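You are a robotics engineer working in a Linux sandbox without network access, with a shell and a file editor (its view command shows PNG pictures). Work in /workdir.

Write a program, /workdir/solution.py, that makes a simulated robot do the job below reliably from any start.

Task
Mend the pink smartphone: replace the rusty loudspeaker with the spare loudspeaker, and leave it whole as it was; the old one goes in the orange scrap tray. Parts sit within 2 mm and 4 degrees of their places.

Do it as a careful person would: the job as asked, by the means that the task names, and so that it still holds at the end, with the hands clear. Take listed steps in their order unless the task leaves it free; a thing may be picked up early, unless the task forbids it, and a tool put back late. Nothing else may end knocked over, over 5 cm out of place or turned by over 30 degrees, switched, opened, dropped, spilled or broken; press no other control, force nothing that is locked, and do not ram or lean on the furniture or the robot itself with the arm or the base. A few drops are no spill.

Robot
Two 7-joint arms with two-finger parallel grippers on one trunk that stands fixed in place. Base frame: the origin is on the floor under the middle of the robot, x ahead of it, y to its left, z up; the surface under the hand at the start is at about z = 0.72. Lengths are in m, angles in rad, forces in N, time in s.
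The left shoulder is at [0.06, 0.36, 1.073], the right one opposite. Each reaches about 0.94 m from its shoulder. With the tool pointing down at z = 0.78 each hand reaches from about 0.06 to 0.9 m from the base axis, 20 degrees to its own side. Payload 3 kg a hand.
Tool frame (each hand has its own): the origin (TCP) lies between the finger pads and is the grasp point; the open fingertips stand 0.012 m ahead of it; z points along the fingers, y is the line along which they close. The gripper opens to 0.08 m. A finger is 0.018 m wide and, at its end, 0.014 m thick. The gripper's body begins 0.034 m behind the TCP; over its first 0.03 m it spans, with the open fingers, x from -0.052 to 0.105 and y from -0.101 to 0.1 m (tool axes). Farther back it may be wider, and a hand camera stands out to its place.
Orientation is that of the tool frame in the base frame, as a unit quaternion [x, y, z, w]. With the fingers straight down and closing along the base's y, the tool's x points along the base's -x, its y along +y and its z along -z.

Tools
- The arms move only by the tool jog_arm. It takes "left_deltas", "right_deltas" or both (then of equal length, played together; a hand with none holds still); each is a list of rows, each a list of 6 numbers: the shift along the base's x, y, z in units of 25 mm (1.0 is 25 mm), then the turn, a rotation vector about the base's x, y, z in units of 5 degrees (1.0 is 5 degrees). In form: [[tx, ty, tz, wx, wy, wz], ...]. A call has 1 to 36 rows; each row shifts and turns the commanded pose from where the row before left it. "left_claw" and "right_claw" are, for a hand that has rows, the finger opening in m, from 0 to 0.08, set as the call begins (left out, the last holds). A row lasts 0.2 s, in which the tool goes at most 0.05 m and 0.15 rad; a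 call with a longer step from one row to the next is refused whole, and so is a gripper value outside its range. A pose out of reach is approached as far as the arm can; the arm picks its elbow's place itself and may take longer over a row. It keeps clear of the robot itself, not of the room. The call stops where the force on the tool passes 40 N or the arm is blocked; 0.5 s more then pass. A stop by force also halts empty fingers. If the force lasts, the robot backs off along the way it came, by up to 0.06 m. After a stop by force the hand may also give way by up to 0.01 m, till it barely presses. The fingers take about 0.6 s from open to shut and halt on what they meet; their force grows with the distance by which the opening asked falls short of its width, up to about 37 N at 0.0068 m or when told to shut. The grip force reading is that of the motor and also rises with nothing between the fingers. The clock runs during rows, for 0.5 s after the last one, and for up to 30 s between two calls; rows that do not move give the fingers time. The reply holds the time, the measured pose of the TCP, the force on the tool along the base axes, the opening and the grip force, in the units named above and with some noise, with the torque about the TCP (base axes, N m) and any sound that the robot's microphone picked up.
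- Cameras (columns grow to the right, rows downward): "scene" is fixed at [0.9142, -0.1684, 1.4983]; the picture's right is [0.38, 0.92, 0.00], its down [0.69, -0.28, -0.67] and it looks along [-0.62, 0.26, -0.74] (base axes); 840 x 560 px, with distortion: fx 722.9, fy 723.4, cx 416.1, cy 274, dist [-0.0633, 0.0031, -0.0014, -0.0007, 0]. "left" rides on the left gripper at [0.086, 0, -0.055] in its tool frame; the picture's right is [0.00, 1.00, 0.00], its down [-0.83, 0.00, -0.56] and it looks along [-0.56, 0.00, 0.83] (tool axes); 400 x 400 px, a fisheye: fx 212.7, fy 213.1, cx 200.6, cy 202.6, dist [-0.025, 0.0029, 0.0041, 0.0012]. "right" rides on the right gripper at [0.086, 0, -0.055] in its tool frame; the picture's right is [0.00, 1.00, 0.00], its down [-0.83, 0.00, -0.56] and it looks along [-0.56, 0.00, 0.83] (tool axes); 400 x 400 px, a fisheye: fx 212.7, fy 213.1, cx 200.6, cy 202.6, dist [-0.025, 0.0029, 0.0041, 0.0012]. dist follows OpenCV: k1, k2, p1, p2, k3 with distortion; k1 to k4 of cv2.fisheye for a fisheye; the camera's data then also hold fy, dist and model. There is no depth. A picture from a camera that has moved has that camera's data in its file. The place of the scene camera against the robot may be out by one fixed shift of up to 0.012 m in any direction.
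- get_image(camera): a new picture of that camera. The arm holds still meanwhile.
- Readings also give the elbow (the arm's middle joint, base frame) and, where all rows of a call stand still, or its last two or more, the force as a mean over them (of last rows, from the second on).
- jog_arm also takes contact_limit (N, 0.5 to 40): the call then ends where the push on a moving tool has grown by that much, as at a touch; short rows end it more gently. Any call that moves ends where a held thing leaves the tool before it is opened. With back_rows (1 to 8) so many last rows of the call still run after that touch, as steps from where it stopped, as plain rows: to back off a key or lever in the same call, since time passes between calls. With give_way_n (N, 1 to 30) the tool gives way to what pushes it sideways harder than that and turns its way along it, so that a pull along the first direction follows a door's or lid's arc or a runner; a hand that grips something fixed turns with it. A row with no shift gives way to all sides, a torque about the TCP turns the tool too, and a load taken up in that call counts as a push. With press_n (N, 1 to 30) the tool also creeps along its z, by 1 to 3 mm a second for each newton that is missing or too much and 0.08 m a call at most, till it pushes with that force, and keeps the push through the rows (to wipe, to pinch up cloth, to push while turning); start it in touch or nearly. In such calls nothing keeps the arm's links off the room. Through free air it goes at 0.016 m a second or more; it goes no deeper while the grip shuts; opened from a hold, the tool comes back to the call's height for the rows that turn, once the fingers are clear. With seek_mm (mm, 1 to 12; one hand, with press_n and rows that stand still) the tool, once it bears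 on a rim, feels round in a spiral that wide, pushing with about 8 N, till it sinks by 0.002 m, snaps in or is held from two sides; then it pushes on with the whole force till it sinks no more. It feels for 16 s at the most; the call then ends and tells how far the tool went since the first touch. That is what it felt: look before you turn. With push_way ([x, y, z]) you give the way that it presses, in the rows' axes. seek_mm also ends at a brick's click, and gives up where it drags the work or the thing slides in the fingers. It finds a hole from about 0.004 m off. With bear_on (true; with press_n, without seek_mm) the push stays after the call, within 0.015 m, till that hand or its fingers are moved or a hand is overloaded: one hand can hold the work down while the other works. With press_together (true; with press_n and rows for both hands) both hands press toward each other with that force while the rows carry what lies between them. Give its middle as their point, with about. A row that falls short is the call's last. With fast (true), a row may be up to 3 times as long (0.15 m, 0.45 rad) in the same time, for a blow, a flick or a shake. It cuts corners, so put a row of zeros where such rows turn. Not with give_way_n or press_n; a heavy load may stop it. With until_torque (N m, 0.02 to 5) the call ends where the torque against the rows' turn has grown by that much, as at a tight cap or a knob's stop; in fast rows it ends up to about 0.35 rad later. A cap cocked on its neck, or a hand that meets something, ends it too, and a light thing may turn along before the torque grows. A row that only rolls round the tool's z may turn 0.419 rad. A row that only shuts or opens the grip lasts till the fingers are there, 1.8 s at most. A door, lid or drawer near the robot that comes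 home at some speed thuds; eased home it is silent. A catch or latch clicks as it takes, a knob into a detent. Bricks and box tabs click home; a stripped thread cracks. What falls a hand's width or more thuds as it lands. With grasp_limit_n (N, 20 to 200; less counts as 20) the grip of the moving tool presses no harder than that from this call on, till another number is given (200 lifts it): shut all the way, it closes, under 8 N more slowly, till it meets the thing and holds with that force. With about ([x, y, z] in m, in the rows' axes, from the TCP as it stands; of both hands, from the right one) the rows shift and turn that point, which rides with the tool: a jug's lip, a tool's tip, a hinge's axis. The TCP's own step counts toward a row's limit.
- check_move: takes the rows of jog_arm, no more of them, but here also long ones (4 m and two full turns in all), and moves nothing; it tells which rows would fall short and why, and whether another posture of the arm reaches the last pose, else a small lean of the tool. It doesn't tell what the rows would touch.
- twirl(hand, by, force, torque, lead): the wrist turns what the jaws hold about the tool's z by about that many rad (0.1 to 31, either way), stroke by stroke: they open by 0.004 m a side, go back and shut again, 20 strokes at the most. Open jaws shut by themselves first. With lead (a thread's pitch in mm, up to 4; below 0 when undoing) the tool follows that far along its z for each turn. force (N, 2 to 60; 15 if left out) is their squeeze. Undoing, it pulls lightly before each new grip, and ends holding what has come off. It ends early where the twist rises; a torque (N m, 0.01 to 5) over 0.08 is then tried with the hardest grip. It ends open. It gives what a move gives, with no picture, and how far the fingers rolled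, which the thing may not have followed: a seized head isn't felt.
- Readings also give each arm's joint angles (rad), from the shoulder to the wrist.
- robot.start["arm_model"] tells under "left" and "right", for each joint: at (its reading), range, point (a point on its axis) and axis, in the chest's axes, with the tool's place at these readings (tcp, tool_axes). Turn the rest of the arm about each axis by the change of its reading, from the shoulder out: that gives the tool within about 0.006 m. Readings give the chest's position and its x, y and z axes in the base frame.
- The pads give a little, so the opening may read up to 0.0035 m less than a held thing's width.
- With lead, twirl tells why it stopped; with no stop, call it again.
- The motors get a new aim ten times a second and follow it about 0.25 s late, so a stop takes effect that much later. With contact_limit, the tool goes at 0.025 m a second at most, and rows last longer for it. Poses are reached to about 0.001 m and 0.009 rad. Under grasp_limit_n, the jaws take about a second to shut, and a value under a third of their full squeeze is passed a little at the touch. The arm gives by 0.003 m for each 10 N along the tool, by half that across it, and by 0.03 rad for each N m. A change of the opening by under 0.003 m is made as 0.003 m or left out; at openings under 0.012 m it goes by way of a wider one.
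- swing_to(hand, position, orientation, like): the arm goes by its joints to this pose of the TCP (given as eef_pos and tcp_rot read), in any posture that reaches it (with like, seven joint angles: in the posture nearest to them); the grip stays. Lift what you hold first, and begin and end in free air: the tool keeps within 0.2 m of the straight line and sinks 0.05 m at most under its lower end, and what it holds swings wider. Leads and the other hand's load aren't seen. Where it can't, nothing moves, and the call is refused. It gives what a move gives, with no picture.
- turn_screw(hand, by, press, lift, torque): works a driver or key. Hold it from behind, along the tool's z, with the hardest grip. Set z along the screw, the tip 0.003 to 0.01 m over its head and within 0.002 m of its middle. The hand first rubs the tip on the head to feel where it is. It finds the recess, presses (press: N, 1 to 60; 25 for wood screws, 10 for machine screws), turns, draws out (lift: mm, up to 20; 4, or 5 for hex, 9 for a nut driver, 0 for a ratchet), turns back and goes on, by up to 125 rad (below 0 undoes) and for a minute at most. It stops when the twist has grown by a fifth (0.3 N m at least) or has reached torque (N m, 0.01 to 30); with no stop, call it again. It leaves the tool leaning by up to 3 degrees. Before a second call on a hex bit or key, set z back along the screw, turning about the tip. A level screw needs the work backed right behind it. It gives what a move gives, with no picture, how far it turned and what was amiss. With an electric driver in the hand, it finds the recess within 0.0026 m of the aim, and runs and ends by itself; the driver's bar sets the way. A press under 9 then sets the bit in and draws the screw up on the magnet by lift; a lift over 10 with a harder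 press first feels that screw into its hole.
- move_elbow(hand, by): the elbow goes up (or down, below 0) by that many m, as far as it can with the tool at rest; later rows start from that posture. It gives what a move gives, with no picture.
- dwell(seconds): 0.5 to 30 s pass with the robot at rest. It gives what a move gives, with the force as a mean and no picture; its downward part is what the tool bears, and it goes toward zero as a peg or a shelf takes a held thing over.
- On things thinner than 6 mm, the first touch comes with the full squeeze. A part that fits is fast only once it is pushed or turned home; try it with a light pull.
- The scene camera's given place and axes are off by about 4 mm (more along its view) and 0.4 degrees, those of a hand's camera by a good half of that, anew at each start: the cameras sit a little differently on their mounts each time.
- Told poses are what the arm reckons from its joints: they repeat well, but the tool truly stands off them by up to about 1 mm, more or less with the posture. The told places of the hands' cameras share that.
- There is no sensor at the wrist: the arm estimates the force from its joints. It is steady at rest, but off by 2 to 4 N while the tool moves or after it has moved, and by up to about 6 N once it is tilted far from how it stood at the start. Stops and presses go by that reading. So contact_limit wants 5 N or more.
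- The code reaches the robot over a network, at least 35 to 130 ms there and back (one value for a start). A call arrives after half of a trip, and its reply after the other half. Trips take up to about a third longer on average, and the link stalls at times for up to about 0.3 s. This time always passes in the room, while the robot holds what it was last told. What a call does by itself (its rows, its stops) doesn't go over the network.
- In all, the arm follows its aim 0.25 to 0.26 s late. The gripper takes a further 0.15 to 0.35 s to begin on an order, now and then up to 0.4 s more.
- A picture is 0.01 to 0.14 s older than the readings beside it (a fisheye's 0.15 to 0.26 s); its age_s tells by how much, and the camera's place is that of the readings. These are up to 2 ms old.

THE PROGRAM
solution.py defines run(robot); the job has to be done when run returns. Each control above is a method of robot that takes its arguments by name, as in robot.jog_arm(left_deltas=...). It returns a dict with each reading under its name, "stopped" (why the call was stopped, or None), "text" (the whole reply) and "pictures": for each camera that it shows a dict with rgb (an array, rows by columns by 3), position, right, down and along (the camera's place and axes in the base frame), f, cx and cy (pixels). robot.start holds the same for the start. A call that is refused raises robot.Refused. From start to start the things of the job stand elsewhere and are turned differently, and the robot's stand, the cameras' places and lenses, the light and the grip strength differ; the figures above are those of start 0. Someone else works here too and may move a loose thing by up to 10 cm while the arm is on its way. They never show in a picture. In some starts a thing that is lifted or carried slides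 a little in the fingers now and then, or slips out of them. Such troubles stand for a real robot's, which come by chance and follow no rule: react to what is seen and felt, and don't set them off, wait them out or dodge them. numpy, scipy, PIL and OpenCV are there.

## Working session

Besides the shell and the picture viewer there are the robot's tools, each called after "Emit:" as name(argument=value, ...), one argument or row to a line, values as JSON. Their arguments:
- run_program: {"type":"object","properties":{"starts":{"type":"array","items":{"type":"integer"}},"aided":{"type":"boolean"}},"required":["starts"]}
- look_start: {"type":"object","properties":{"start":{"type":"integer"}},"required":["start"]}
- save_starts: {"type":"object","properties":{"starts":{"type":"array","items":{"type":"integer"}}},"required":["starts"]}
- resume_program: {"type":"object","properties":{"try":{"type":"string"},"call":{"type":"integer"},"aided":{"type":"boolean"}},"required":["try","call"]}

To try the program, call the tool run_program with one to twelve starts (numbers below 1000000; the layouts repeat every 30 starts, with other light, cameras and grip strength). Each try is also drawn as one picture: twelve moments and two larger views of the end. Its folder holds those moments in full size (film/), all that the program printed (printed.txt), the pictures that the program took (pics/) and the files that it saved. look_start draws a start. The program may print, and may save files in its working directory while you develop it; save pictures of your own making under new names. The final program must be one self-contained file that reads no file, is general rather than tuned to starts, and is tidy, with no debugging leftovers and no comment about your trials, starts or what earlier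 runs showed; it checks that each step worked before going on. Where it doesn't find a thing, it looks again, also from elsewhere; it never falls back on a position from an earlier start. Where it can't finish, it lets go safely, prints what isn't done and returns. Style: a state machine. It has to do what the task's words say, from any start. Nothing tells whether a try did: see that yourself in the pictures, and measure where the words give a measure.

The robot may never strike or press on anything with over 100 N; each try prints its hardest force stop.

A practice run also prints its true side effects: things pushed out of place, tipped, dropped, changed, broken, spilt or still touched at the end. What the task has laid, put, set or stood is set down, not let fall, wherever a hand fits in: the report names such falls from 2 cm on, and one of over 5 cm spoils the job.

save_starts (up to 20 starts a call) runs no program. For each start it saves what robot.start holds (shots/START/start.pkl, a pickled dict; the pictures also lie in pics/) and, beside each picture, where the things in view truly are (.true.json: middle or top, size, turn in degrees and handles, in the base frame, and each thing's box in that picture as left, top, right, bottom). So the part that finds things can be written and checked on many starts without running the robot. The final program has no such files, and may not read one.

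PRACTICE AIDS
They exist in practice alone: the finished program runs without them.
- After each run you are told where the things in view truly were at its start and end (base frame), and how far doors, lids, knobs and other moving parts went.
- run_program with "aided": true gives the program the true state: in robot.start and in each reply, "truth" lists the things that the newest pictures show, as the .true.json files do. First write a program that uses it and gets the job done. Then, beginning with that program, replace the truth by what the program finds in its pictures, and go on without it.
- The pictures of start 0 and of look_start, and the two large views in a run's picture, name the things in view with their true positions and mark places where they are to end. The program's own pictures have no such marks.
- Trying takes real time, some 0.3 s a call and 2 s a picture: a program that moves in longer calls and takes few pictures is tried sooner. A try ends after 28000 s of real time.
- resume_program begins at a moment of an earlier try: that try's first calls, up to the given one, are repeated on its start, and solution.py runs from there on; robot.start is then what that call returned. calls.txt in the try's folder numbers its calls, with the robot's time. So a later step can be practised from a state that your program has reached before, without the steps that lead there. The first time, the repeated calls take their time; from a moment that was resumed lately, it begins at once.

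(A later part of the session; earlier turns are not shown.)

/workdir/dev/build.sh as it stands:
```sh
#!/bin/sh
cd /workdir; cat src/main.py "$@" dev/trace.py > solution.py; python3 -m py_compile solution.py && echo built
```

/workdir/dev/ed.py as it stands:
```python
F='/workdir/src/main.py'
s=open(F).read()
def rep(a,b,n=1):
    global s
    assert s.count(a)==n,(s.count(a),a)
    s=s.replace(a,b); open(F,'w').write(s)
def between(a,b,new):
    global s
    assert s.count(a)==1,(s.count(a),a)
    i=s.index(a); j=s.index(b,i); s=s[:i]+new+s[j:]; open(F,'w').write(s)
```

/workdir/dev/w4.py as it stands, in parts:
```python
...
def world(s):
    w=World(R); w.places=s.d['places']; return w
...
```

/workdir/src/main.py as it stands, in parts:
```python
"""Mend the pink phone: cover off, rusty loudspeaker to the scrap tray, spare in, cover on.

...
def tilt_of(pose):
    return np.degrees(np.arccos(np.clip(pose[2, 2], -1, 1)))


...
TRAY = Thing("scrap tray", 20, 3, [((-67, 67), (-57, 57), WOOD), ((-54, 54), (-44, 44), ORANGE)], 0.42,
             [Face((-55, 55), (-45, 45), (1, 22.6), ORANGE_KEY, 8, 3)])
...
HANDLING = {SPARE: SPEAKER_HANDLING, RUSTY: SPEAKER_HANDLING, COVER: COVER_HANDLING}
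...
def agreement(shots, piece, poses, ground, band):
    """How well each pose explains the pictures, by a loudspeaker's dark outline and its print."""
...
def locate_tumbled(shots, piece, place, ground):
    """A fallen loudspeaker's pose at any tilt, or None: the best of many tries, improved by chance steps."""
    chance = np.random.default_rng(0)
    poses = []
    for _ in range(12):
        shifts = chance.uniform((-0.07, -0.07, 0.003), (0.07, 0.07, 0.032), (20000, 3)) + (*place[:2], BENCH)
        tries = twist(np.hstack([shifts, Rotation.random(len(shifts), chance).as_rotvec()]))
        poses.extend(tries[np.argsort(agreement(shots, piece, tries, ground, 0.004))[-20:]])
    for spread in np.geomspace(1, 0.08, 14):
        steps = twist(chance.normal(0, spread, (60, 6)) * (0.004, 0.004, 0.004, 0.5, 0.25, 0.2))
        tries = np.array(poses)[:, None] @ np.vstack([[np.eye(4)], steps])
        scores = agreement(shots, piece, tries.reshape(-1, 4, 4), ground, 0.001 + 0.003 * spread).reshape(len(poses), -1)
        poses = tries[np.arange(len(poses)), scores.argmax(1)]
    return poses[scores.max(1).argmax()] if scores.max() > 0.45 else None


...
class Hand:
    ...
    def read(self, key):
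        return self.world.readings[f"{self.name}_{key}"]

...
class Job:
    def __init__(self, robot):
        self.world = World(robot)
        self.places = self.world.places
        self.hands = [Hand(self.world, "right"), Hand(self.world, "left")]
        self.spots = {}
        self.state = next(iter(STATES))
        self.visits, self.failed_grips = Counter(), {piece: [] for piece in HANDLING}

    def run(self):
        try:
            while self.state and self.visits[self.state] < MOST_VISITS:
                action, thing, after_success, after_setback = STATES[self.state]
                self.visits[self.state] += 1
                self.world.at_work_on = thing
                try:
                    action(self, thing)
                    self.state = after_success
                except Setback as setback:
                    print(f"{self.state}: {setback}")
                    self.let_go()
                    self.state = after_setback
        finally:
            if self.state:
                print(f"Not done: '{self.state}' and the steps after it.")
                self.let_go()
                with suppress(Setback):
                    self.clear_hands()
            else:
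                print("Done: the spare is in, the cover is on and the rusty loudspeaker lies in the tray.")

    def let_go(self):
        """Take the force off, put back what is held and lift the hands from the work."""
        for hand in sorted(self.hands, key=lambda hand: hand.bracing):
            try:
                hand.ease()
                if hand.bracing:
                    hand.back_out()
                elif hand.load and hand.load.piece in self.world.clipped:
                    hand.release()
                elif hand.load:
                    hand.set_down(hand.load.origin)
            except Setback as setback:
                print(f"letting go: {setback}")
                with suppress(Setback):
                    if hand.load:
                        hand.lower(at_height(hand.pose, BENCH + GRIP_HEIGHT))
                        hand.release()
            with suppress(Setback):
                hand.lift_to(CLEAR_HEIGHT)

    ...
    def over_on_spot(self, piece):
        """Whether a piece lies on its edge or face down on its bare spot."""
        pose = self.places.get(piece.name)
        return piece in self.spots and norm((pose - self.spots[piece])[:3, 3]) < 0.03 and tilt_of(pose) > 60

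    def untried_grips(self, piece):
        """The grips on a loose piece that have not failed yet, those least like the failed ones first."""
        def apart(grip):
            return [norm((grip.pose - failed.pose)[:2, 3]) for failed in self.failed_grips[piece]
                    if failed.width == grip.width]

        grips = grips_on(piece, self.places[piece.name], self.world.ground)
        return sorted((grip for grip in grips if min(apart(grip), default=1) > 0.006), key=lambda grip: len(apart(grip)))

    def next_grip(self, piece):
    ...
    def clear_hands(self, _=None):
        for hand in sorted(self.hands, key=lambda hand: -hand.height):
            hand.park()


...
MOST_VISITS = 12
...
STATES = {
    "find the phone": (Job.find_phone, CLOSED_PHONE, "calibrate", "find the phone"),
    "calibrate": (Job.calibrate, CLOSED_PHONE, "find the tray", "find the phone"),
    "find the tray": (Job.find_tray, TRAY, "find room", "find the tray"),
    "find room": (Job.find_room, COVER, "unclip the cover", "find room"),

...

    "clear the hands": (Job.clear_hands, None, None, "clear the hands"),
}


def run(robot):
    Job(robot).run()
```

```bash
cd /workdir && awk '/^\[285 /{p=1} /^\[345 /{p=0} p' runs/028_start3/log.txt | grep -v 012345 | cut -c1-210 | sed 's/loudspeaker//' ; echo; awk '/^\[468 /{p=1} /^\[530 /{p=0} p' runs/028_start3/log.txt | grep -v "012345\|fit phone" | cut -c1-210; echo; awk '/^\[288 /{p=1} /^\[320 /{p=0} p' runs/028_start5/log.txt | grep -v 012345 | cut -c1-210
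```

```text
[285 449s]   tumbled spare  [278, 280, 282, 285] (395.0 -206.9 722.5|-143.9 -0.3 -176.0) t176 0.97  truth [0.395, -0.207, 0.723] 217.0 t180
[285 449s]   take spare  (394.9 -206.8 725.2|-143.9 -0.3 -176.0) grip (397.7 -210.6 733.8|-53.9 0.0 0.0) 0.05 False  truth [0.395, -0.207, 0.723] 217.0 t180
[289 485s]    right align (397.6 -210.7 779.8|-53.9 -0.2 0.2) err (-0.0 -0.1 -0.2|-0.0 -0.2 0.2) F [0.5, 0.5, 1.6] gap 0.0587  
[290 488s]    right lower (397.6 -210.7 734.9|-53.9 -0.2 0.2) err (-0.0 -0.1 1.1|-0.0 -0.2 0.2) F [-0.3, 0.0, 2.4] gap 0.0587 0.0010562353873032615 
[291 491s] == right the spare cpu 106
[293 495s]    ! jog_arm ['right_deltas'] ['stopped in row 15 (right hand): the held thing left the tool; the commanded pose is now the measured one']
right the spare: the spare  slipped out of the fingers
[294 496s] == measure for the spare cpu 106
[300 502s]   fit phone [298, 300] 015 (400.0 -79.3 720.0|-0.3 0.0 0.0) d (0.3 3.0 0.0|-0.3 0.0 0.0) q=1.00 truth [0.4, 0.24, 0.724] 0.0 t0 
[300 502s] == look at the spare cpu 106
[305 507s]   fit spare  [303, 305] 0125 (311.5 -159.9 718.6|116.3 0.0 0.0) d (-0.1 0.1 -0.0|-0.1 0.0 0.0) q=1.00 truth [0.312, -0.161, 0.723] 117.0 t0 
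[310 512s]   fit spare  [308, 310] 0125 (311.6 -160.0 719.5|116.3 0.0 0.0) d (-0.1 0.1 -0.1|-0.3 0.0 0.0) q=1.00 truth [0.312, -0.161, 0.723] 117.0 t0 
[310 512s] == fetch the spare cpu 108
[310 512s]   take spare  (311.6 -160.0 720.0|116.3 0.0 0.0) grip (311.6 -160.0 734.5|-153.7 0.0 0.0) 0.05 True  truth [0.312, -0.161, 0.723] 117.0 t0
[313 520s]   fit spare  [313] 015 (312.2 -159.8 720.0|116.2 0.0 0.0) d (-0.1 -0.6 0.0|-0.0 0.0 0.0) q=0.97 truth [0.312, -0.161, 0.723] 117.0 t0 
[315 523s]    right align (312.4 -159.4 780.2|-153.9 0.2 -0.2) err (-0.4 -0.3 0.2|-0.1 0.2 -0.2) F [1.3, 0.7, 3.4] gap 0.059  
[316 524s]    right lower (313.0 -159.2 769.9|-154.0 -0.2 0.1) err (-1.0 -0.2 35.4|-0.2 -0.2 0.1) F [1.2, 0.2, 2.6] gap 0.059 0.0354000000000001 
fetch the spare: something is in the fingers' way at the spare 
[317 525s] == press the spare cpu 108
[322 534s]   fit spare  [320, 322] 0125 (311.7 -159.9 719.4|116.3 0.0 0.0) d (0.0 -0.1 0.0|0.1 0.0 0.0) q=1.00 truth [0.312, -0.161, 0.723] 117.0 t0 
press the spare: the spare  does not lie on its seat
[322 534s] == measure for the spare cpu 109
[327 540s]   fit phone [325, 327] 015 (399.9 -79.3 720.0|-0.3 0.0 0.0) d (-0.1 6.0 0.0|-0.3 0.0 0.0) q=0.99 truth [0.4, 0.24, 0.724] 0.0 t0 
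[327 540s] == look at the spare cpu 110
[332 545s]   fit spare  [330, 332] 0125 (311.4 -159.8 719.5|116.4 0.0 0.0) d (-0.0 0.1 0.0|-0.2 0.0 0.0) q=1.00 truth [0.312, -0.161, 0.723] 117.0 t0 
look at the spare: the spare  cannot be gripped squarely as it lies
[332 545s] == find room to right the spare cpu 111
[335 550s]   spot (-128.0 40.0 0.0|-0.0 0.0 0.0)
[335 550s] == pick up the spare cpu 111
[340 555s]   fit spare  [338, 340] 0125 (311.6 -159.9 719.5|116.1 0.0 0.0) d (0.0 0.0 0.0|0.0 0.0 0.0) q=1.00 truth [0.312, -0.161, 0.723] 117.0 t0 
[340 555s]   take spare  (311.6 -159.9 720.0|116.1 0.0 0.0) grip (311.6 -159.9 734.5|116.1 0.0 0.0) 0.02 False  truth [0.312, -0.161, 0.723] 117.0 t0
[346 566s]    right align (311.8 -160.6 779.8|116.5 0.2 -0.1) err (-0.7 0.1 -0.2|0.4 0.2 -0.1) F [-0.1, 0.5, 1.7] gap 0.0288  
[347 569s]    right lower (311.4 -160.3 734.2|116.5 0.2 -0.1) err (-0.3 0.4 -0.3|0.4 0.2 -0.1) F [0.6, 0.2, 3.8] gap 0.0288 -0.00029999999999996696 
[348 571s] == right the spare cpu 112
[351 578s]    right lower (272.2 -38.9 735.4|89.4 0.0 0.2) err (0.1 -0.1 1.2|-0.4 0.0 0.2) F [0.5, 1.2, 4.4] gap 0.0187 0.001199910321592279 
[353 581s] == measure for the spare cpu 112
[359 587s]   fit phone [357, 359] 015 (399.8 -79.6 720.0|-0.2 0.0 0.0) d (-0.2 5.7 0.0|-0.2 0.0 0.0) q=0.99 truth [0.4, 0.24, 0.724] 0.0 t0 
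[359 587s] == look at the spare cpu 112
[364 593s]   fit spare  [362, 364] 0125 (272.5 -38.8 719.5|89.0 0.0 0.0) d (0.0 -0.0 0.0|-0.1 0.0 0.0) q=0.97 truth [0.272, -0.039, 0.723] 89.0 t0 
[364 593s] == fetch the spare cpu 113
[364 593s]   take spare  (272.5 -38.8 720.0|89.0 0.0 0.0) grip (272.5 -38.8 734.5|179.0 0.0 0.0) 0.05 True  truth [0.272, -0.039, 0.723] 89.0 t0
[366 595s]   fit spare  [366] 015 (272.9 -38.3 720.0|89.2 0.0 0.0) d (0.5 -0.3 0.0|0.2 0.0 0.0) q=1.00 truth [0.272, -0.039, 0.723] 89.0 t0 
[368 598s]    right align (272.5 -38.5 779.9|179.2 0.0 0.2) err (0.4 0.2 -0.1|0.0 0.0 0.2) F [0.7, -0.4, 2.2] gap 0.059  
[369 602s]    right lower (273.0 -38.5 734.1|179.2 0.0 0.2) err (-0.1 0.2 -0.4|0.0 0.0 0.2) F [1.6, -0.2, 2.1] gap 0.059 -0.00039999999999995595 
[370 604s] == bring the spare cpu 113
[372 608s] == line up the spare cpu 113
[373 608s]   fit phone [373] 015 (400.3 -79.5 720.0|-0.3 0.0 0.0) d (0.5 0.1 0.0|-0.1 0.0 0.0) q=1.00 truth [0.4, 0.24, 0.724] 0.0 t0 
[373 608s]   fit spare  [373] 0125 (400.5 -127.3 765.4|-0.2 -0.2 -0.4) d (0.1 2.1 -1.2|-0.3 0.0 0.0) q=0.96 truth [0.4, -0.129, 0.769] 0.0 t1 
[373 608s] == insert the spare cpu 113
[376 611s]    right align (399.4 -131.1 774.5|89.8 -0.2 -0.1) err (0.6 0.5 0.2|-0.2 -0.2 -0.1) F [-0.1, -0.6, 1.7] gap 0.0486  
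[384 618s]    ! jog_arm ['right_deltas'] ['stopped in row 1 (right hand): the force on the tool passed its limit at 40 N (the readings are from after the stop); the commanded pose is ']
[384 618s]    right push (399.3 -130.9 769.5|89.8 -0.1 0.1)  F [-1.8, 1.2, 13.0] gap 0.0486 True [-1.4 -0.7  2.2  2.5  1.3  0.6 -1.9]
[386 620s] == press the spare cpu 113
[392 626s]   fit spare  [390, 392] 0125 (399.3 -129.7 755.6|-0.3 0.0 0.0) d (0.1 -0.5 0.3|-0.3 0.0 0.0) q=0.96 truth [0.399, -0.13, 0.758] 0.0 t0 
[394 631s]    right align (399.7 -129.5 777.3|89.7 0.1 -0.1) err (0.2 -0.4 -0.2|0.0 0.1 -0.1) F [1.0, 1.7, 1.4] gap 0.0  
[402 637s]    ! jog_arm ['right_deltas'] ['heard: snap']
[402 637s]    right push (399.9 -129.4 771.8|89.7 -0.0 -0.2)  F [-4.7, -0.2, 20.9] gap 0.0 True [-1.4 -0.7  2.2  2.5  1.3  0.6 -1.9]
[404 639s] == inspect the spare cpu 114
[411 647s]   fit phone [409, 411] 015 (399.7 -79.4 720.0|-0.4 0.0 0.0) d (-0.5 3.1 0.0|-0.4 0.0 0.0) q=1.00 truth [0.4, 0.24, 0.724] 0.0 t0 
[415 650s]   fit spare  [413, 415] 0125 (399.6 -129.5 754.1|-0.4 0.0 0.0) d (0.0 -0.3 0.3|-0.2 0.0 0.0) q=0.99 truth [0.4, -0.13, 0.757] 0.0 t0 
[415 650s] == measure for the cover cpu 116
[423 663s]   fit phone [421, 423] 015 (399.9 -79.7 720.0|-0.1 0.0 0.0) d (0.1 -3.3 0.0|-0.1 0.0 0.0) q=1.00 truth [0.4, 0.24, 0.724] 0.0 t0 
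[423 663s] == look at the cover cpu 116
[428 668s]   fit back cover [426, 428] 0125 (399.8 240.3 719.6|0.0 0.0 0.0) d (0.0 0.1 -0.1|0.0 0.0 0.0) q=0.98 truth [0.4, 0.24, 0.724] 0.0 t0 
[428 668s] == fetch the cover cpu 118
[428 668s]   take back cover (399.8 240.3 720.0|0.0 0.0 0.0) grip (399.8 240.3 734.5|-90.0 0.0 0.0) 0.06 True  truth [0.4, 0.24, 0.724] 0.0 t0
[430 670s]   fit back cover [430] 015 (399.9 240.5 720.0|0.0 0.0 0.0) d (0.1 0.2 0.0|-0.0 0.0 0.0) q=0.99 truth [0.4, 0.24, 0.724] 0.0 t0 
[434 676s]    left align (399.6 240.0 780.1|-90.2 0.2 -0.0) err (0.5 -0.3 0.1|-0.2 0.2 -0.0) F [0.6, 1.3, 0.7] gap 0.0691  
[435 679s]    left lower (399.4 240.3 735.0|-90.2 0.1 0.1) err (0.2 -0.5 0.5|-0.2 0.1 0.1) F [-0.2, -0.2, 0.1] gap 0.0691 0.000500000000000056 
[436 681s] == bring the cover cpu 118
  DROP in 'bring the cover' at [ -0. 254.  46.]
bring the cover: the back cover slipped out of the fingers
[440 686s] == press the cover cpu 118
press the cover: the back cover does not lie on its seat
[450 694s] == measure for the cover cpu 122
[455 701s]   fit phone [453, 455] 015 (400.1 -79.7 720.0|-0.1 0.0 0.0) d (0.2 -6.0 0.0|-0.1 0.0 0.0) q=1.00 truth [0.401, 0.167, 0.74] 2.0 t13 
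[455 701s] == look at the cover cpu 122
look at the cover: the back cover cannot be gripped squarely as it lies
[460 706s] == find room to right the cover cpu 124
[463 712s]   spot (-0.0 408.0 0.0|0.0 0.0 0.0)
[463 712s] == pick up the cover cpu 124
[468 719s]   take back cover (401.0 167.3 736.3|0.4 8.4 -11.8) grip (402.9 168.0 749.4|-89.6 0.0 -8.4) 0.06 False  truth [0.401, 0.167, 0.74] 2.0 t13
[474 729s]    left align (403.1 168.7 779.7|-89.6 0.1 -8.5) err (-0.7 0.3 -0.3|0.0 0.1 -0.1) F [1.0, -0.8, -0.3] gap 0.0691  
[475 731s]    left lower (402.9 168.4 749.2|-89.6 0.1 -8.5) err (-0.4 0.0 -0.1|0.0 0.1 -0.1) F [0.0, 0.2, 1.0] gap 0.0691 -0.0001516840988696755 
[476 733s] == right the cover cpu 127
[480 741s]    ! jog_arm ['left_deltas'] ['stopped in row 13 (left hand): the force on the tool passed its limit at 40 N (the readings are from after the stop); the commanded pose is ']
[481 742s]    left lower (401.1 326.0 734.9|-90.1 11.6 0.1) err (0.4 0.2 1.8|0.0 -0.4 0.1) F [0.4, 0.7, -0.8] gap 0.0594 0.0016409236512150427 
[483 745s] == measure for the cover cpu 127
[489 753s]   fit phone [487, 489] 015 (400.1 -79.8 720.0|-0.1 0.0 0.0) d (0.0 -6.1 0.0|-0.1 0.0 0.0) q=1.00 truth [0.401, 0.326, 0.724] 0.0 t0 
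[489 753s] == look at the cover cpu 127
[494 758s]   fit back cover [492, 494] 0125 (400.6 326.9 719.6|-0.0 0.0 0.0) d (-0.0 0.0 -0.0|0.0 0.0 0.0) q=0.99 truth [0.401, 0.326, 0.724] 0.0 t0 
[494 758s] == fetch the cover cpu 129
[494 758s]   take back cover (400.6 326.9 720.0|-0.0 0.0 0.0) grip (400.6 326.9 734.5|-90.0 0.0 0.0) 0.06 True  truth [0.401, 0.326, 0.724] 0.0 t0
[496 761s]   fit back cover [496] 015 (400.5 326.3 720.0|-0.1 0.0 0.0) d (-0.1 -0.5 0.0|-0.0 0.0 0.0) q=0.99 truth [0.401, 0.326, 0.724] 0.0 t0 
[500 767s]    left align (400.1 326.1 780.6|-89.7 0.3 -0.3) err (0.2 -0.4 0.6|0.4 0.3 -0.3) F [1.0, 0.6, -1.1] gap 0.0691  
[501 770s]    left lower (400.0 326.6 734.8|-89.7 0.3 -0.3) err (-0.3 -0.5 0.3|0.4 0.3 -0.3) F [0.7, 0.5, 0.8] gap 0.0691 0.000300000000000078 
[502 772s] == bring the cover cpu 129
[504 777s]    ! jog_arm ['left_deltas'] ['stopped in row 16 (left hand): the held thing left the tool; the commanded pose is now the measured one']
bring the cover: the back cover slipped out of the fingers
[505 777s] == press the cover cpu 129
press the cover: the back cover does not lie on its seat
[511 784s] == measure for the cover cpu 131
[516 790s]   fit phone [514, 516] 015 (400.5 -78.8 720.0|0.3 0.0 0.0) d (0.4 -2.0 0.0|0.3 0.0 0.0) q=0.71 truth [0.398, 0.053, 0.752] 0.0 t9 
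[516 790s] == look at the cover cpu 132
[520 793s] == fetch the cover cpu 134
[520 793s]   take back cover (398.7 53.1 748.5|0.8 -7.0 -6.0) grip (397.0 53.4 763.3|-89.2 0.0 7.0) 0.06 True  truth [0.398, 0.053, 0.752] 0.0 t9
[523 797s]   fit back cover [523] 015 (398.6 53.2 748.4|0.7 -7.0 -6.0) d (-0.1 0.1 -0.0|-0.1 0.0 0.0) q=1.00 truth [0.398, 0.053, 0.752] 0.0 t9 
[525 800s]    left align (397.0 53.8 788.4|-89.3 -0.1 6.9) err (-0.2 0.1 0.1|0.0 -0.1 -0.1) F [0.4, 0.1, 0.6] gap 0.0688  
[526 802s]    left lower (397.2 53.8 762.3|-89.3 -0.1 6.9) err (-0.2 0.2 -1.0|0.0 -0.1 -0.1) F [0.2, 0.0, 1.5] gap 0.0688 -0.0010050681327143929 
[527 805s] == bring the cover cpu 134
[530 809s] == line up the cover cpu 134
[531 809s]   fit phone [531] 015 (400.2 -79.3 720.0|-0.1 0.0 0.0) d (-0.3 -0.5 0.0|-0.3 0.0 0.0) q=1.00 truth [0.4, -0.08, 0.769] 0.0 t1 
[531 809s]   fit back cover [531] 0125 (400.1 -79.6 765.3|-0.4 0.2 -0.4) d (-0.5 -0.0 -0.8|-0.3 0.0 -0.0) q=0.98 truth [0.4, -0.08, 0.769] 0.0 t1 
[531 809s] == insert the cover cpu 134
[534 812s]    left align (400.8 -80.1 773.7|-89.5 6.1 0.1) err (0.0 -0.0 0.0|0.3 0.1 0.1) F [1.1, 1.8, 1.1] gap 0.059  
[540 816s]    ! jog_arm ['left_deltas'] ['heard: snap']
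[540 816s]    left push (400.3 -80.3 768.8|-89.6 6.0 0.3)  F [-2.6, 6.5, 13.0] gap 0.059 True [-0.1  1.1  1.1  2.  -1.3  1.1  0.1]
[543 820s] == press the cover cpu 134
[543 820s] == inspect the cover cpu 134
[549 826s]   fit phone [547, 549] 015 (400.3 -79.5 720.0|-0.0 0.0 0.0) d (0.1 -3.2 0.0|-0.0 0.0 0.0) q=0.99 truth [0.4, -0.08, 0.758] 0.0 t0 
[553 829s]   fit back cover [551, 553] 0125 (400.1 -80.0 754.1|-0.0 0.0 0.0) d (0.0 0.0 -0.0|0.0 0.0 0.0) q=1.00 truth [0.4, -0.08, 0.758] 0.0 t0 
[553 829s] == clear the hands cpu 136
Done: the spare is in, the cover is on and the rusty  lies in the tray.

[468 719s]   take back cover (401.0 167.3 736.3|0.4 8.4 -11.8) grip (402.9 168.0 749.4|-89.6 0.0 -8.4) 0.06 False  truth [0.401, 0.167, 0.74] 2.0 t13
[474 729s]    left align (403.1 168.7 779.7|-89.6 0.1 -8.5) err (-0.7 0.3 -0.3|0.0 0.1 -0.1) F [1.0, -0.8, -0.3] gap 0.0691  
[475 731s]    left lower (402.9 168.4 749.2|-89.6 0.1 -8.5) err (-0.4 0.0 -0.1|0.0 0.1 -0.1) F [0.0, 0.2, 1.0] gap 0.0691 -0.0001516840988696755 
[476 733s] == right the cover cpu 127
[480 741s]    ! jog_arm ['left_deltas'] ['stopped in row 13 (left hand): the force on the tool passed its limit at 40 N (the readings are from after the stop); the commanded pose is ']
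[481 742s]    left lower (401.1 326.0 734.9|-90.1 11.6 0.1) err (0.4 0.2 1.8|0.0 -0.4 0.1) F [0.4, 0.7, -0.8] gap 0.0594 0.0016409236512150427 
[483 745s] == measure for the cover cpu 127
[489 753s] == look at the cover cpu 127
[494 758s]   fit back cover [492, 494] 0125 (400.6 326.9 719.6|-0.0 0.0 0.0) d (-0.0 0.0 -0.0|0.0 0.0 0.0) q=0.99 truth [0.401, 0.326, 0.724] 0.0 t0 
[494 758s] == fetch the cover cpu 129
[494 758s]   take back cover (400.6 326.9 720.0|-0.0 0.0 0.0) grip (400.6 326.9 734.5|-90.0 0.0 0.0) 0.06 True  truth [0.401, 0.326, 0.724] 0.0 t0
[496 761s]   fit back cover [496] 015 (400.5 326.3 720.0|-0.1 0.0 0.0) d (-0.1 -0.5 0.0|-0.0 0.0 0.0) q=0.99 truth [0.401, 0.326, 0.724] 0.0 t0 
[500 767s]    left align (400.1 326.1 780.6|-89.7 0.3 -0.3) err (0.2 -0.4 0.6|0.4 0.3 -0.3) F [1.0, 0.6, -1.1] gap 0.0691  
[501 770s]    left lower (400.0 326.6 734.8|-89.7 0.3 -0.3) err (-0.3 -0.5 0.3|0.4 0.3 -0.3) F [0.7, 0.5, 0.8] gap 0.0691 0.000300000000000078 
[502 772s] == bring the cover cpu 129
[504 777s]    ! jog_arm ['left_deltas'] ['stopped in row 16 (left hand): the held thing left the tool; the commanded pose is now the measured one']
bring the cover: the back cover slipped out of the fingers
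[505 777s] == press the cover cpu 129
press the cover: the back cover does not lie on its seat
[511 784s] == measure for the cover cpu 131
[516 790s] == look at the cover cpu 132
[520 793s] == fetch the cover cpu 134
[520 793s]   take back cover (398.7 53.1 748.5|0.8 -7.0 -6.0) grip (397.0 53.4 763.3|-89.2 0.0 7.0) 0.06 True  truth [0.398, 0.053, 0.752] 0.0 t9
[523 797s]   fit back cover [523] 015 (398.6 53.2 748.4|0.7 -7.0 -6.0) d (-0.1 0.1 -0.0|-0.1 0.0 0.0) q=1.00 truth [0.398, 0.053, 0.752] 0.0 t9 
[525 800s]    left align (397.0 53.8 788.4|-89.3 -0.1 6.9) err (-0.2 0.1 0.1|0.0 -0.1 -0.1) F [0.4, 0.1, 0.6] gap 0.0688  
[526 802s]    left lower (397.2 53.8 762.3|-89.3 -0.1 6.9) err (-0.2 0.2 -1.0|0.0 -0.1 -0.1) F [0.2, 0.0, 1.5] gap 0.0688 -0.0010050681327143929 
[527 805s] == bring the cover cpu 134

[288 471s]   tumbled spare loudspeaker [281, 283, 285, 288] (411.3 -106.2 722.0|-175.9 -0.4 -179.7) t179 0.91  truth [0.411, -0.106, 0.723] 184.0 t180
[288 471s]   take spare loudspeaker (411.3 -106.2 724.8|-175.9 -0.4 -179.7) grip (411.3 -106.2 733.6|94.1 0.0 0.0) 0.05 False  truth [0.411, -0.106, 0.723] 184.0 t180
[292 504s]    right align (411.4 -106.4 780.2|94.2 -0.2 -0.0) err (-0.2 -0.1 0.2|0.1 -0.2 -0.0) F [-0.7, -0.1, -1.5] gap 0.0588  
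[293 507s]    right lower (411.0 -105.9 733.1|94.2 -0.2 -0.0) err (0.3 0.3 -0.5|0.1 -0.2 -0.0) F [-0.3, -1.1, 0.4] gap 0.0588 -0.0004697592205569201 
[294 509s] == right the spare cpu 106
[297 516s]    right lower (272.3 -132.8 734.3|90.1 -0.2 0.1) err (-0.7 -0.2 0.2|-0.0 -0.2 0.1) F [-1.0, 1.6, 0.3] gap 0.0488 0.00016464826895568052 
[299 520s] == measure for the spare cpu 106
[301 523s]    ! jog_arm ['right_deltas'] ["stopped in row 1 (right hand): the arm was blocked (arm near the robot's body); the commanded pose is now the measured one"]
looking for the phone: the right arm was stopped on its way
[309 535s]   fit phone [307, 309] 015 (399.9 20.3 720.0|-0.0 0.0 0.0) d (0.1 6.5 0.0|-0.0 0.0 0.0) q=1.00 truth [0.399, 0.413, 0.724] 0.0 t0 
[309 535s] == look at the spare cpu 106
[314 540s]   fit spare loudspeaker [312, 314] 01235 (273.0 -126.2 732.6|179.9 0.1 -144.9) d (1.1 2.2 -2.0|0.2 -0.0 18.6) q=0.28 truth [0.272, -0.133, 0.723] 180.0 t180 
[327 561s]   tumbled spare loudspeaker [320, 322, 324, 327] (271.7 -133.1 721.8|179.6 -0.1 179.7) t180 0.95  truth [0.272, -0.133, 0.723] 180.0 t180
look at the spare: the spare loudspeaker cannot be gripped squarely as it lies
[327 561s] == find room to right the spare cpu 135
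[327 561s] == pick up the spare cpu 135
[332 591s]   fit spare loudspeaker [330, 332] 01235 (271.4 -123.5 734.1|-180.0 -0.1 -127.1) d (2.0 4.2 -3.2|-0.2 0.0 33.2) q=0.28 truth [0.272, -0.133, 0.723] 180.0 t180 
[345 611s]   tumbled spare loudspeaker [338, 340, 342, 345] (271.6 -133.2 721.9|179.5 -0.9 -179.4) t179 0.95  truth [0.272, -0.133, 0.723] 180.0 t180
[345 611s]   take spare loudspeaker (271.6 -133.2 724.7|179.5 -0.9 -179.4) grip (271.5 -138.4 736.5|89.5 -35.0 0.0) 0.05 False  truth [0.272, -0.133, 0.723] 180.0 t180
[351 649s]    right align (271.1 -139.2 780.3|89.1 -34.8 0.4) err (-0.5 0.4 0.7|-0.3 0.2 0.1) F [0.3, -1.3, 1.6] gap 0.0588  
[352 652s]    right lower (271.3 -138.7 736.3|89.1 -34.8 0.4) err (-0.4 0.2 0.0|-0.3 0.2 0.1) F [-0.9, -0.5, 1.1] gap 0.0588 -0.00019999999999997797 
[353 654s] == right the spare cpu 169
[356 663s]    right lower (271.7 -120.7 736.6|90.2 51.9 -0.0) err (0.1 0.3 0.4|0.1 -0.1 -0.1) F [0.3, 2.4, 1.6] gap 0.0488 0.00020868382681760167 
[358 667s] == measure for the spare cpu 169
[364 674s]   fit phone [362, 364] 015 (399.7 19.9 720.0|0.2 0.0 0.0) d (-0.2 5.7 0.0|0.2 0.0 0.0) q=0.98 truth [0.399, 0.413, 0.724] 0.0 t0 
[364 674s] == look at the spare cpu 169
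[369 679s]   fit spare loudspeaker [367, 369] 01235 (269.1 -131.0 730.6|-179.5 1.4 -95.6) d (0.0 0.1 -0.0|1.4 -0.0 0.1) q=0.30 truth [0.272, -0.133, 0.73] -88.0 t90 
[382 699s]   tumbled spare loudspeaker [375, 377, 379, 382] (271.2 -133.0 729.2|0.7 0.7 89.9) t90 0.67  truth [0.272, -0.133, 0.73] -88.0 t90
look at the spare: the spare loudspeaker cannot be gripped squarely as it lies
[382 699s] == find room to right the spare cpu 202
[382 699s] == pick up the spare cpu 202
[387 732s]   fit spare loudspeaker [385, 387] 01235 (271.3 -130.8 729.9|1.9 0.2 93.2) d (-0.0 -0.0 -0.1|-0.2 0.0 0.4) q=0.65 truth [0.272, -0.133, 0.73] -88.0 t90 
[400 753s]   tumbled spare loudspeaker [393, 395, 397, 400] (271.3 -132.9 728.8|0.3 -0.1 88.3) t88 0.68  truth [0.272, -0.133, 0.73] -88.0 t90
[400 753s]   take spare loudspeaker (271.3 -130.2 728.7|0.3 -0.1 88.3) grip (271.3 -132.9 733.5|90.3 0.0 0.0) 0.05 False  truth [0.272, -0.133, 0.73] -88.0 t90
[404 789s]    right align (271.6 -132.7 779.8|90.5 -0.0 0.2) err (0.2 -0.3 -0.2|0.2 -0.0 0.2) F [-2.6, 1.1, 1.6] gap 0.0584  
[405 793s]    right lower (271.6 -132.8 733.5|90.5 -0.0 0.2) err (0.1 -0.3 0.0|0.2 -0.0 0.2) F [-1.3, 0.6, 0.8] gap 0.0584 1.1102230246251565e-16 
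[406 795s] == right the spare cpu 239
[409 802s]    ! jog_arm ['right_deltas'] ["stopped in row 13 (right hand): the force on the tool changed by as much as was asked; the commanded pose now lies on the row's line, as far"]
[410 802s]    right lower (272.4 -130.2 735.4|90.2 52.2 0.1) err (-3.5 -0.3 2.8|0.1 0.2 -0.0) F [0.5, 1.0, 2.7] gap 0.05 0.00443020050427001 
[412 806s] == measure for the spare cpu 239
[418 813s]   fit phone [416, 418] 015 (399.5 19.7 720.0|0.2 0.0 0.0) d (-0.2 5.8 0.0|0.2 0.0 0.0) q=0.93 truth [0.399, 0.413, 0.724] 0.0 t0 
[418 813s] == look at the spare cpu 240
[423 818s]   fit spare loudspeaker [421, 423] 0125 (272.1 -130.2 718.9|-5.7 0.0 0.0) d (-0.0 -0.0 -0.0|0.1 0.0 0.0) q=0.98 truth [0.272, -0.13, 0.723] -6.0 t0 
[427 822s]   fit spare loudspeaker [425, 427] 0125 (272.0 -130.3 718.8|-6.0 0.0 0.0) d (-0.1 -0.2 0.0|0.1 0.0 0.0) q=0.98 truth [0.272, -0.13, 0.723] -6.0 t0 
[427 822s] == fetch the spare cpu 242
[427 822s]   take spare loudspeaker (272.0 -130.3 720.0|-6.0 0.0 0.0) grip (272.0 -130.3 734.5|84.0 0.0 0.0) 0.05 True  truth [0.272, -0.13, 0.723] -6.0 t0
[429 824s]   fit spare loudspeaker [429] 015 (271.8 -131.2 720.0|-6.0 0.0 0.0) d (-0.1 -0.9 0.0|0.0 0.0 0.0) q=0.96 truth [0.272, -0.13, 0.723] -6.0 t0 
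[433 830s]    right align (272.3 -130.2 780.0|84.1 0.0 0.2) err (1.1 -0.4 0.0|0.1 0.0 0.2) F [-1.3, 0.0, 0.4] gap 0.0592  
[434 833s]    right lower (271.9 -130.4 734.2|84.1 0.0 0.2) err (0.8 0.0 -0.3|0.1 0.0 0.2) F [-0.7, -0.5, 2.5] gap 0.0592 -0.00029999999999996696 
[435 835s] == bring the spare cpu 242
[437 839s] == line up the spare cpu 242
[438 839s]   fit phone [438] 015 (399.4 19.6 720.0|0.5 0.0 0.0) d (-0.1 -0.1 0.0|0.3 0.0 0.0) q=0.94 truth [0.399, 0.413, 0.724] 0.0 t0 
[438 839s]   fit spare loudspeaker [438] 0125 (399.5 -29.8 764.1|0.6 -0.2 -0.3) d (-0.4 0.8 -1.0|0.2 0.0 0.0) q=0.80 truth [0.4, -0.029, 0.768] 0.0 t0 
[438 839s] == insert the spare cpu 242
[441 842s]    right align (399.3 -30.1 774.1|90.4 0.3 -0.2) err (0.2 0.9 -0.1|0.2 0.3 -0.2) F [-0.7, -0.2, -0.1] gap 0.0488  
[453 852s]    right push (400.5 -29.7 768.2|90.1 0.0 0.0)  F [-5.9, -3.8, 32.3] gap 0.0488 True [-1.2 -0.9  2.1  2.3  1.3  0.8 -1.7]
[455 856s]    ! jog_arm ['right_deltas'] ['heard: snap']
[456 857s] == press the spare cpu 242
[456 857s] == inspect the spare cpu 242
[462 863s]   fit phone [460, 462] 015 (399.6 20.1 720.0|0.1 0.0 0.0) d (0.3 3.4 0.0|0.1 0.0 0.0) q=1.00 truth [0.399, 0.413, 0.724] 0.0 t0 
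[466 866s]   fit spare loudspeaker [464, 466] 0125 (399.6 -29.9 753.5|0.2 0.0 0.0) d (0.1 -0.6 0.4|-0.5 0.0 0.0) q=0.96 truth [0.4, -0.03, 0.757] 0.0 t0 
[466 866s] == measure for the cover cpu 243
[474 880s]   fit phone [472, 474] 015 (400.3 18.6 720.0|-0.3 0.0 0.0) d (0.7 -4.5 0.0|-0.3 0.0 0.0) q=1.00 truth [0.399, 0.413, 0.724] 0.0 t0 
[474 880s] == look at the cover cpu 244
[479 886s]   fit back cover [477, 479] 0125 (400.1 411.6 719.6|-0.2 0.0 0.0) d (0.0 -0.0 0.1|0.0 0.0 0.0) q=0.98 truth [0.399, 0.413, 0.724] 0.0 t0 
[479 886s] == fetch the cover cpu 245
[479 886s]   take back cover (400.1 411.6 720.0|-0.2 0.0 0.0) grip (400.1 411.6 734.5|-90.2 0.0 0.0) 0.06 True  truth [0.399, 0.413, 0.724] 0.0 t0
[481 889s]   fit back cover [481] 015 (399.9 411.6 720.0|-0.3 0.0 0.0) d (-0.3 0.0 0.0|-0.1 0.0 0.0) q=0.98 truth [0.399, 0.413, 0.724] 0.0 t0 
[485 894s]    left align (400.2 411.6 780.4|-90.3 0.2 -0.0) err (0.0 0.3 0.4|-0.0 0.2 -0.0) F [-1.2, -1.6, -0.2] gap 0.0688  
[486 898s]    left lower (400.2 411.9 735.4|-90.3 0.2 -0.0) err (-0.3 0.3 0.9|-0.0 0.2 -0.0) F [-1.2, -2.3, 0.9] gap 0.0688 0.0009000000000001229 
[487 900s] == bring the cover cpu 245
  DROP in 'bring the cover' at [-1. 74. 46.]
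bring the cover: the back cover slipped out of the fingers
[491 907s] == press the cover cpu 245
[501 916s]   fit back cover [499, 501] 01235 (400.3 90.3 748.9|1.9 0.3 -24.9) d (-0.0 -0.0 -0.0|0.8 0.0 -0.1) q=0.93 truth [0.4, 0.093, 0.752] 3.0 t25 
press the cover: the back cover does not lie on its seat
[501 916s] == measure for the cover cpu 249
[505 922s]   fit phone [503, 505] 015 (400.3 18.5 720.0|-0.3 0.0 0.0) d (-0.1 -0.1 0.0|-0.0 0.0 0.0) q=0.70 truth [0.4, 0.093, 0.752] 3.0 t25 
[505 922s] == look at the cover cpu 249
[509 925s]   fit back cover [507, 509] 01235 (400.4 90.3 748.7|2.1 0.0 -24.7) d (-0.0 0.0 -0.0|0.1 0.0 -0.1) q=0.93 truth [0.4, 0.093, 0.752] 3.0 t25 
look at the cover: the back cover cannot be gripped squarely as it lies
[509 925s] == find room to right the cover cpu 251
[512 932s]   spot (0.0 320.0 0.0|-0.0 0.0 0.0)
[512 932s] == pick up the cover cpu 251
[517 939s]   fit back cover [515, 517] 01235 (400.4 90.3 748.8|2.1 0.0 -24.7) d (-0.0 -0.0 -0.0|0.1 -0.0 0.0) q=0.93 truth [0.4, 0.093, 0.752] 3.0 t25 
[517 939s]   take back cover (400.4 90.3 748.8|2.1 0.0 -24.7) grip (400.4 91.8 760.5|-87.9 0.0 0.0) 0.06 False  truth [0.4, 0.093, 0.752] 3.0 t25
[522 947s]    left align (400.7 92.4 785.2|-87.8 0.2 0.1) err (-0.6 0.4 -0.3|0.1 0.2 0.1) F [-1.1, -1.2, -0.8] gap 0.0688  
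[523 949s]    left lower (400.6 91.7 761.5|-87.8 0.2 0.1) err (0.1 0.2 1.0|0.1 0.2 0.1) F [-0.1, -1.3, -0.3] gap 0.0688 0.0009787153119700243 
[524 952s] == right the cover cpu 253
[528 961s]    ! jog_arm ['left_deltas'] ["stopped in row 13 (left hand): the force on the tool changed by as much as was asked; the commanded pose now lies on the row's line, as far "]
[529 961s]    left lower (402.7 335.1 736.1|-90.6 25.2 0.1) err (-1.8 0.7 2.9|-0.3 0.2 0.2) F [0.2, -3.6, -0.8] gap 0.0592 0.003445173493593745 
[531 965s] == measure for the cover cpu 253
[537 972s]   fit phone [535, 537] 015 (400.2 18.4 720.0|-0.3 0.0 0.0) d (-0.1 -3.1 0.0|-0.3 0.0 0.0) q=1.00 truth [0.402, 0.34, 0.724] 0.0 t0 
[537 972s] == look at the cover cpu 253
[542 978s]   fit back cover [540, 542] 0125 (402.9 338.6 719.6|-0.6 0.0 0.0) d (-0.0 -0.0 0.1|-0.0 0.0 0.0) q=0.98 truth [0.402, 0.34, 0.724] 0.0 t0 
[542 978s] == fetch the cover cpu 255
[542 978s]   take back cover (402.9 338.6 720.0|-0.6 0.0 0.0) grip (402.9 338.6 734.5|-90.6 0.0 0.0) 0.06 True  truth [0.402, 0.34, 0.724] 0.0 t0
[544 981s]   fit back cover [544] 015 (402.8 338.4 720.0|-0.6 0.0 0.0) d (-0.1 -0.2 0.0|-0.0 0.0 0.0) q=0.99 truth [0.402, 0.34, 0.724] 0.0 t0 
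[548 986s]    left align (403.1 338.8 780.6|-90.8 0.2 -0.3) err (-0.4 0.3 0.6|-0.2 0.2 -0.3) F [-0.6, -2.6, -0.8] gap 0.0688  
[549 990s]    left lower (402.8 339.1 734.9|-90.8 0.2 -0.3) err (-0.7 0.0 0.4|-0.2 0.2 -0.3) F [-1.2, -1.4, -0.8] gap 0.0688 0.00040000000000006697 
[550 992s] == bring the cover cpu 255
[552 997s] == line up the cover cpu 255
[553 997s]   fit phone [553] 015 (400.2 18.4 720.0|-0.2 0.0 0.0) d (0.0 0.1 0.0|0.1 0.0 0.0) q=1.00 truth [0.401, 0.02, 0.77] 0.0 t1 
[553 997s]   fit back cover [553] 0125 (401.1 19.2 766.3|0.2 -0.3 -0.2) d (-0.4 0.7 -0.5|0.2 0.0 -0.0) q=1.00 truth [0.401, 0.02, 0.77] 0.0 t1 
[553 997s] == insert the cover cpu 255
[556 1001s]    left align (400.9 19.1 774.3|-90.2 0.2 0.1) err (-0.5 0.3 -0.1|0.2 0.2 0.1) F [-0.3, -1.6, 0.2] gap 0.0592  
[566 1009s]    ! jog_arm ['left_deltas'] ['heard: snap']
[566 1009s]    left push (400.2 18.8 768.8|-90.2 0.1 0.1)  F [-5.7, 7.5, 27.2] gap 0.0592 True [-0.5  1.1  1.1  2.3 -1.4  0.9  0.1]
[569 1014s] == press the cover cpu 255
[569 1014s] == inspect the cover cpu 255
[575 1020s]   fit phone [573, 575] 015 (400.2 18.4 720.0|-0.3 0.0 0.0) d (0.0 -3.0 0.0|-0.3 0.0 0.0) q=1.00 truth [0.4, 0.02, 0.758] 0.0 t0 
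[579 1023s]   fit back cover [577, 579] 0125 (400.2 18.5 754.1|-0.3 0.0 0.0) d (-0.0 -0.0 0.0|0.0 0.0 0.0) q=1.00 truth [0.4, 0.02, 0.758] 0.0 t0 
[579 1023s] == clear the hands cpu 258
Done: the spare is in, the cover is on and the rusty loudspeaker lies in the tray.
```

```bash
cd /workdir/dev && python3 - <<'E'
from ed import *
rep('''        pose = self.places.get(piece.name)
        return piece in self.spots and norm((pose - self.spots[piece])[:3, 3]) < 0.03 and tilt_of(pose) > 60
''','''        if piece not in self.spots or piece.name not in self.places:
            return False
        pose = self.places[piece.name]
        return norm((pose - self.spots[piece])[:3, 3]) < 0.03 and tilt_of(pose) > 60
''',1)
s=open('/workdir/src/main.py').read()
a=s.index('    def run(self):\n        try:'); b=s.index('    def let_go(self):')
s=s[:a]+'''    def run(self):
        try:
            while self.state and self.visits[self.state] < MOST_VISITS:
                self.state = self.step()
        except Exception as error:      # whatever the fault, the hands must still let go
            print(f"{self.state}: {error!r}")
        if not self.state:
            print("Done: the spare is in, the cover is on and the rusty loudspeaker lies in the tray.")
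            return
        print("Not done:", ", ".join(goal for goal, check in GOALS.items() if check not in self.passed))
        self.let_go()
        with suppress(Setback):
            self.clear_hands()

    def step(self):
        """Carry out the present state and give the next one."""
        action, thing, after_success, after_setback = STATES[self.state]
        self.visits[self.state] += 1
        self.world.at_work_on = thing
        try:
            action(self, thing)
        except Setback as setback:
            print(f"{self.state}: {setback}")
            self.let_go()
            return after_setback
        self.passed.add(self.state)
        return after_success

'''+s[b:]
open('/workdir/src/main.py','w').write(s)
rep('''        self.state = next(iter(STATES))
        self.visits, self.failed_grips = Counter(), {piece: [] for piece in HANDLING}
''','''        self.failed_grips = {piece: [] for piece in HANDLING}
        self.state, self.visits, self.passed = next(iter(STATES)), Counter(), set()
''',1)
rep('''    "clear the hands": (Job.clear_hands, None, None, "clear the hands"),
}
''','''    "clear the hands": (Job.clear_hands, None, None, "clear the hands"),
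}

# what is to be done: the state that proves it
GOALS = {
    "put the rusty loudspeaker in the tray": "check the tray",
    "fit the spare": "inspect the spare",
    "close the mended phone": "inspect the cover",
    "clear the hands": "clear the hands",
}
''',1)
E
cd .. && awk 'length>120{print FILENAME": "FNR": "length}' src/main.py; python3 -m pyflakes src/main.py 2>&1 | head; grep -n "#" src/main.py | grep -v "# ---" | cut -c1-150
```

```text
src/main.py: 436: 121
src/main.py: 897: 121
python3.13: No module named pyflakes
23:SHOULDER = (0.06, 0.36)         # x and y of the left one; the right one is opposite
24:LEAST_REACH = 0.3               # the arm cannot fold its hand much nearer to the shoulder
182:# The colours along a loudspeaker's printed face; its other faces are black.
187:# What stands up from the bench and may be in the fingers' way: x from and to, y from and to, height (mm).
193:# How a piece of the phone is handled. It is fitted with a grip across its x.
194:# `seat` is its pose in the holder and `end` the end of the holder's y from which it is worked.
195:# `brace` is where the other hand steadies the holder; the hands lean apart to clear each other.
196:# `aside` is where, seen from the holder, it is best laid down.
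473:GRIP_HEIGHT = 0.0145            # of the TCP over the underside of a piece
474:TIP_REACH = 0.0135              # of the fingertips beyond the TCP
475:FINGER_ROOM = 0.009             # how much wider than a piece the fingers open round it
476:LEANS = range(-35, 53)          # of the hand, in degrees, with the fingertips down at the bench
477:CARRY_HEIGHT = BENCH + 0.046    # of a carried piece: just over the phone
478:CLEAR_HEIGHT = BENCH + 0.08     # of the TCP when the hand is out of the work's way
479:SWING_HEIGHT = BENCH + 0.26     # of the TCP in a swing, which may dip and tilt the hand
1156:# state: (action, its thing, the next state, the state after a setback)
1180:# what is to be done: the state that proves it
```

```bash
cd /workdir/dev && python3 - <<'E'
from ed import *
rep('''        scores = agreement(shots, piece, tries.reshape(-1, 4, 4), ground, 0.001 + 0.003 * spread).reshape(len(poses), -1)
''','''        scores = agreement(shots, piece, tries.reshape(-1, 4, 4), ground, 0.001 + 0.003 * spread)
        scores = scores.reshape(tries.shape[:2])
''',1)
rep('''        return sorted((grip for grip in grips if min(apart(grip), default=1) > 0.006), key=lambda grip: len(apart(grip)))
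''','''        untried = [grip for grip in grips if min(apart(grip), default=1) > 0.006]
        return sorted(untried, key=lambda grip: len(apart(grip)))
''',1)
E
cd .. && python3 - <<'E'
import ast,re
src=open('src/main.py').read(); t=ast.parse(src)
names=[]
for n in ast.walk(t):
    if isinstance(n,(ast.FunctionDef,ast.ClassDef)): names.append(n.name)
    elif isinstance(n,ast.alias): names.append((n.asname or n.name).split('.')[0])
for n in t.body:
    if isinstance(n,ast.Assign):
        for x in ast.walk(n.targets[0]):
            if isinstance(x,ast.Name): names.append(x.id)
print([n for n in names if len(re.findall(r'\b'+n+r'\b',src))<2])
E
cat > dev/inject_fault.py <<'E'


_confirm = confirm
def confirm(shot, thing, pose):
    if thing is TRAY: raise ValueError("test fault")
    return _confirm(shot, thing, pose)
TAIL = 6
E
dev/build.sh dev/inject_fault.py
```

```text
['GOALS']
built
```

Emit:
run_program(
  starts=[10],
  aided=true,
)

```text
start 10: the program crashed; ended at 252 s after 165 calls; force stops 0; side effects: none; picture: runs/029_start10/film.png
truly, at the start (base frame, m): spare loudspeaker middle [0.601, -0.23, 0.731], turned -113.0 degrees; pink back cover middle [0.55, -0.08, 0.758], turned -90.0 degrees; orange scrap tray top [0.52, 0.1, 0.724], turned -90.0 degrees; orange scrap tray middle [0.52, 0.1, 0.732], turned -90.0 degrees; phone holder middle [0.55, -0.08, 0.74], turned -90.0 degrees; black circuit board middle [0.7, 0.135, 0.721], turned 82.0 degrees; repair ticket middle [0.562, -0.345, 0.748], turned -90.0 degrees; gold glass back middle [0.705, 0.0, 0.728], turned -180.0 degrees; gold phone middle [0.705, 0.0, 0.723], turned -180.0 degrees; loudspeaker rest middle [0.601, -0.23, 0.724], turned -113.0 degrees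; battery charger plug middle [0.71, -0.458, 0.805], turned -180.0 degrees; charge key middle [0.666, -0.275, 0.742], slid to -0.0 (shut 0.0, open 0.002); alcohol pump dish middle [0.85, -0.015, 0.805], slid to -0.0 (shut 0.0, open 0.004); red phone middle [0.715, 0.3, 0.724], turned 98.0 degrees; battery charger middle [0.705, -0.23, 0.732], turned -90.0 degrees; battery charger cord middle [0.722, -0.386, 0.732]
truly, at the end (base frame, m): spare loudspeaker middle [0.601, -0.23, 0.731], turned -113.0 degrees; pink back cover middle [0.549, 0.24, 0.724], turned -90.0 degrees; rusty loudspeaker middle [0.549, -0.13, 0.758], turned -91.0 degrees; orange scrap tray top [0.52, 0.1, 0.724], turned -90.0 degrees; repair ticket middle [0.562, -0.345, 0.748], turned -90.0 degrees; battery charger plug middle [0.71, -0.458, 0.805], turned -180.0 degrees; microfibre cloth middle [0.696, 0.573, 0.723], its own corners [[0.765, 0.506, 0.723], [0.761, 0.636, 0.725], [0.631, 0.637, 0.723], [0.635, 0.508, 0.723]], 100% lying open; teal phone middle [0.715, 0.41, 0.724], turned 86.0 degrees; battery charger cord middle [0.722, -0.386, 0.732]; charge key middle [0.666, -0.275, 0.742], slid to -0.0 (shut 0.0, open 0.002); loudspeaker rest middle [0.601, -0.23, 0.724], turned -113.0 degrees; red phone middle [0.715, 0.3, 0.724], turned 98.0 degrees; battery charger middle [0.705, -0.23, 0.732], turned -90.0 degrees
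truly, parts that move: charge key slides from 0 (shut) to 2 (open) mm: -0 at the start, -0 to -0 on the way, -0 at the end; alcohol pump dish slides from 0 (shut) to 4 (open) mm: -0 at the start, -0 to -0 on the way, -0 at the end; heat dial turns from 0 (shut) to 270 (open) degrees: 0 at the start, 0 to 0 on the way, 0 at the end; flat phone battery lead turns from -10 (shut) to 170 (open) degrees: -0.1 at the start, -0.1 to -0.1 on the way, -0.1 at the end; charger spring pin slides from 0 (shut) to 1 (open) mm: -0 at the start, -0 to -0 on the way, -0 at the end
unclip the rusty one: the rusty loudspeaker slipped out of the fingers
scrap the rusty one: the right hand is empty
check the tray: the rusty loudspeaker is not in the tray
Not done: 'scrap the rusty one' and the steps after it.
Traceback (most recent call last):
  File "solution.py", line 1273, in run2
    try: run0(robot)
         ~~~~^^^^^^^
  File "solution.py", line 1192, in run
    Job(robot).run()
    ~~~~~~~~~~~~~~^^
  File "solution.py", line 771, in run
    action(self, thing)
    ~~~~~~^^^^^^^^^^^^^
  File "solution.py", line 1267, in w
    def w(job, thing): log('==', n, f'cpu {time.process_time():.0f}'); return f(job, thing)
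                                                                              ~^^^^^^^^^^^^
  File "solution.py", line 1044, in scrap
    confirm(hand.look(), TRAY, self.places[TRAY.name])
    ~~~~~~~^^^^^^^^^^^^^^^^^^^^^^^^^^^^^^^^^^^^^^^^^^^
  File "solution.py", line 1197, in confirm
    if thing is TRAY: raise ValueError("test fault")
                      ^^^^^^^^^^^^^^^^^^^^^^^^^^^^^^
ValueError: test fault
```

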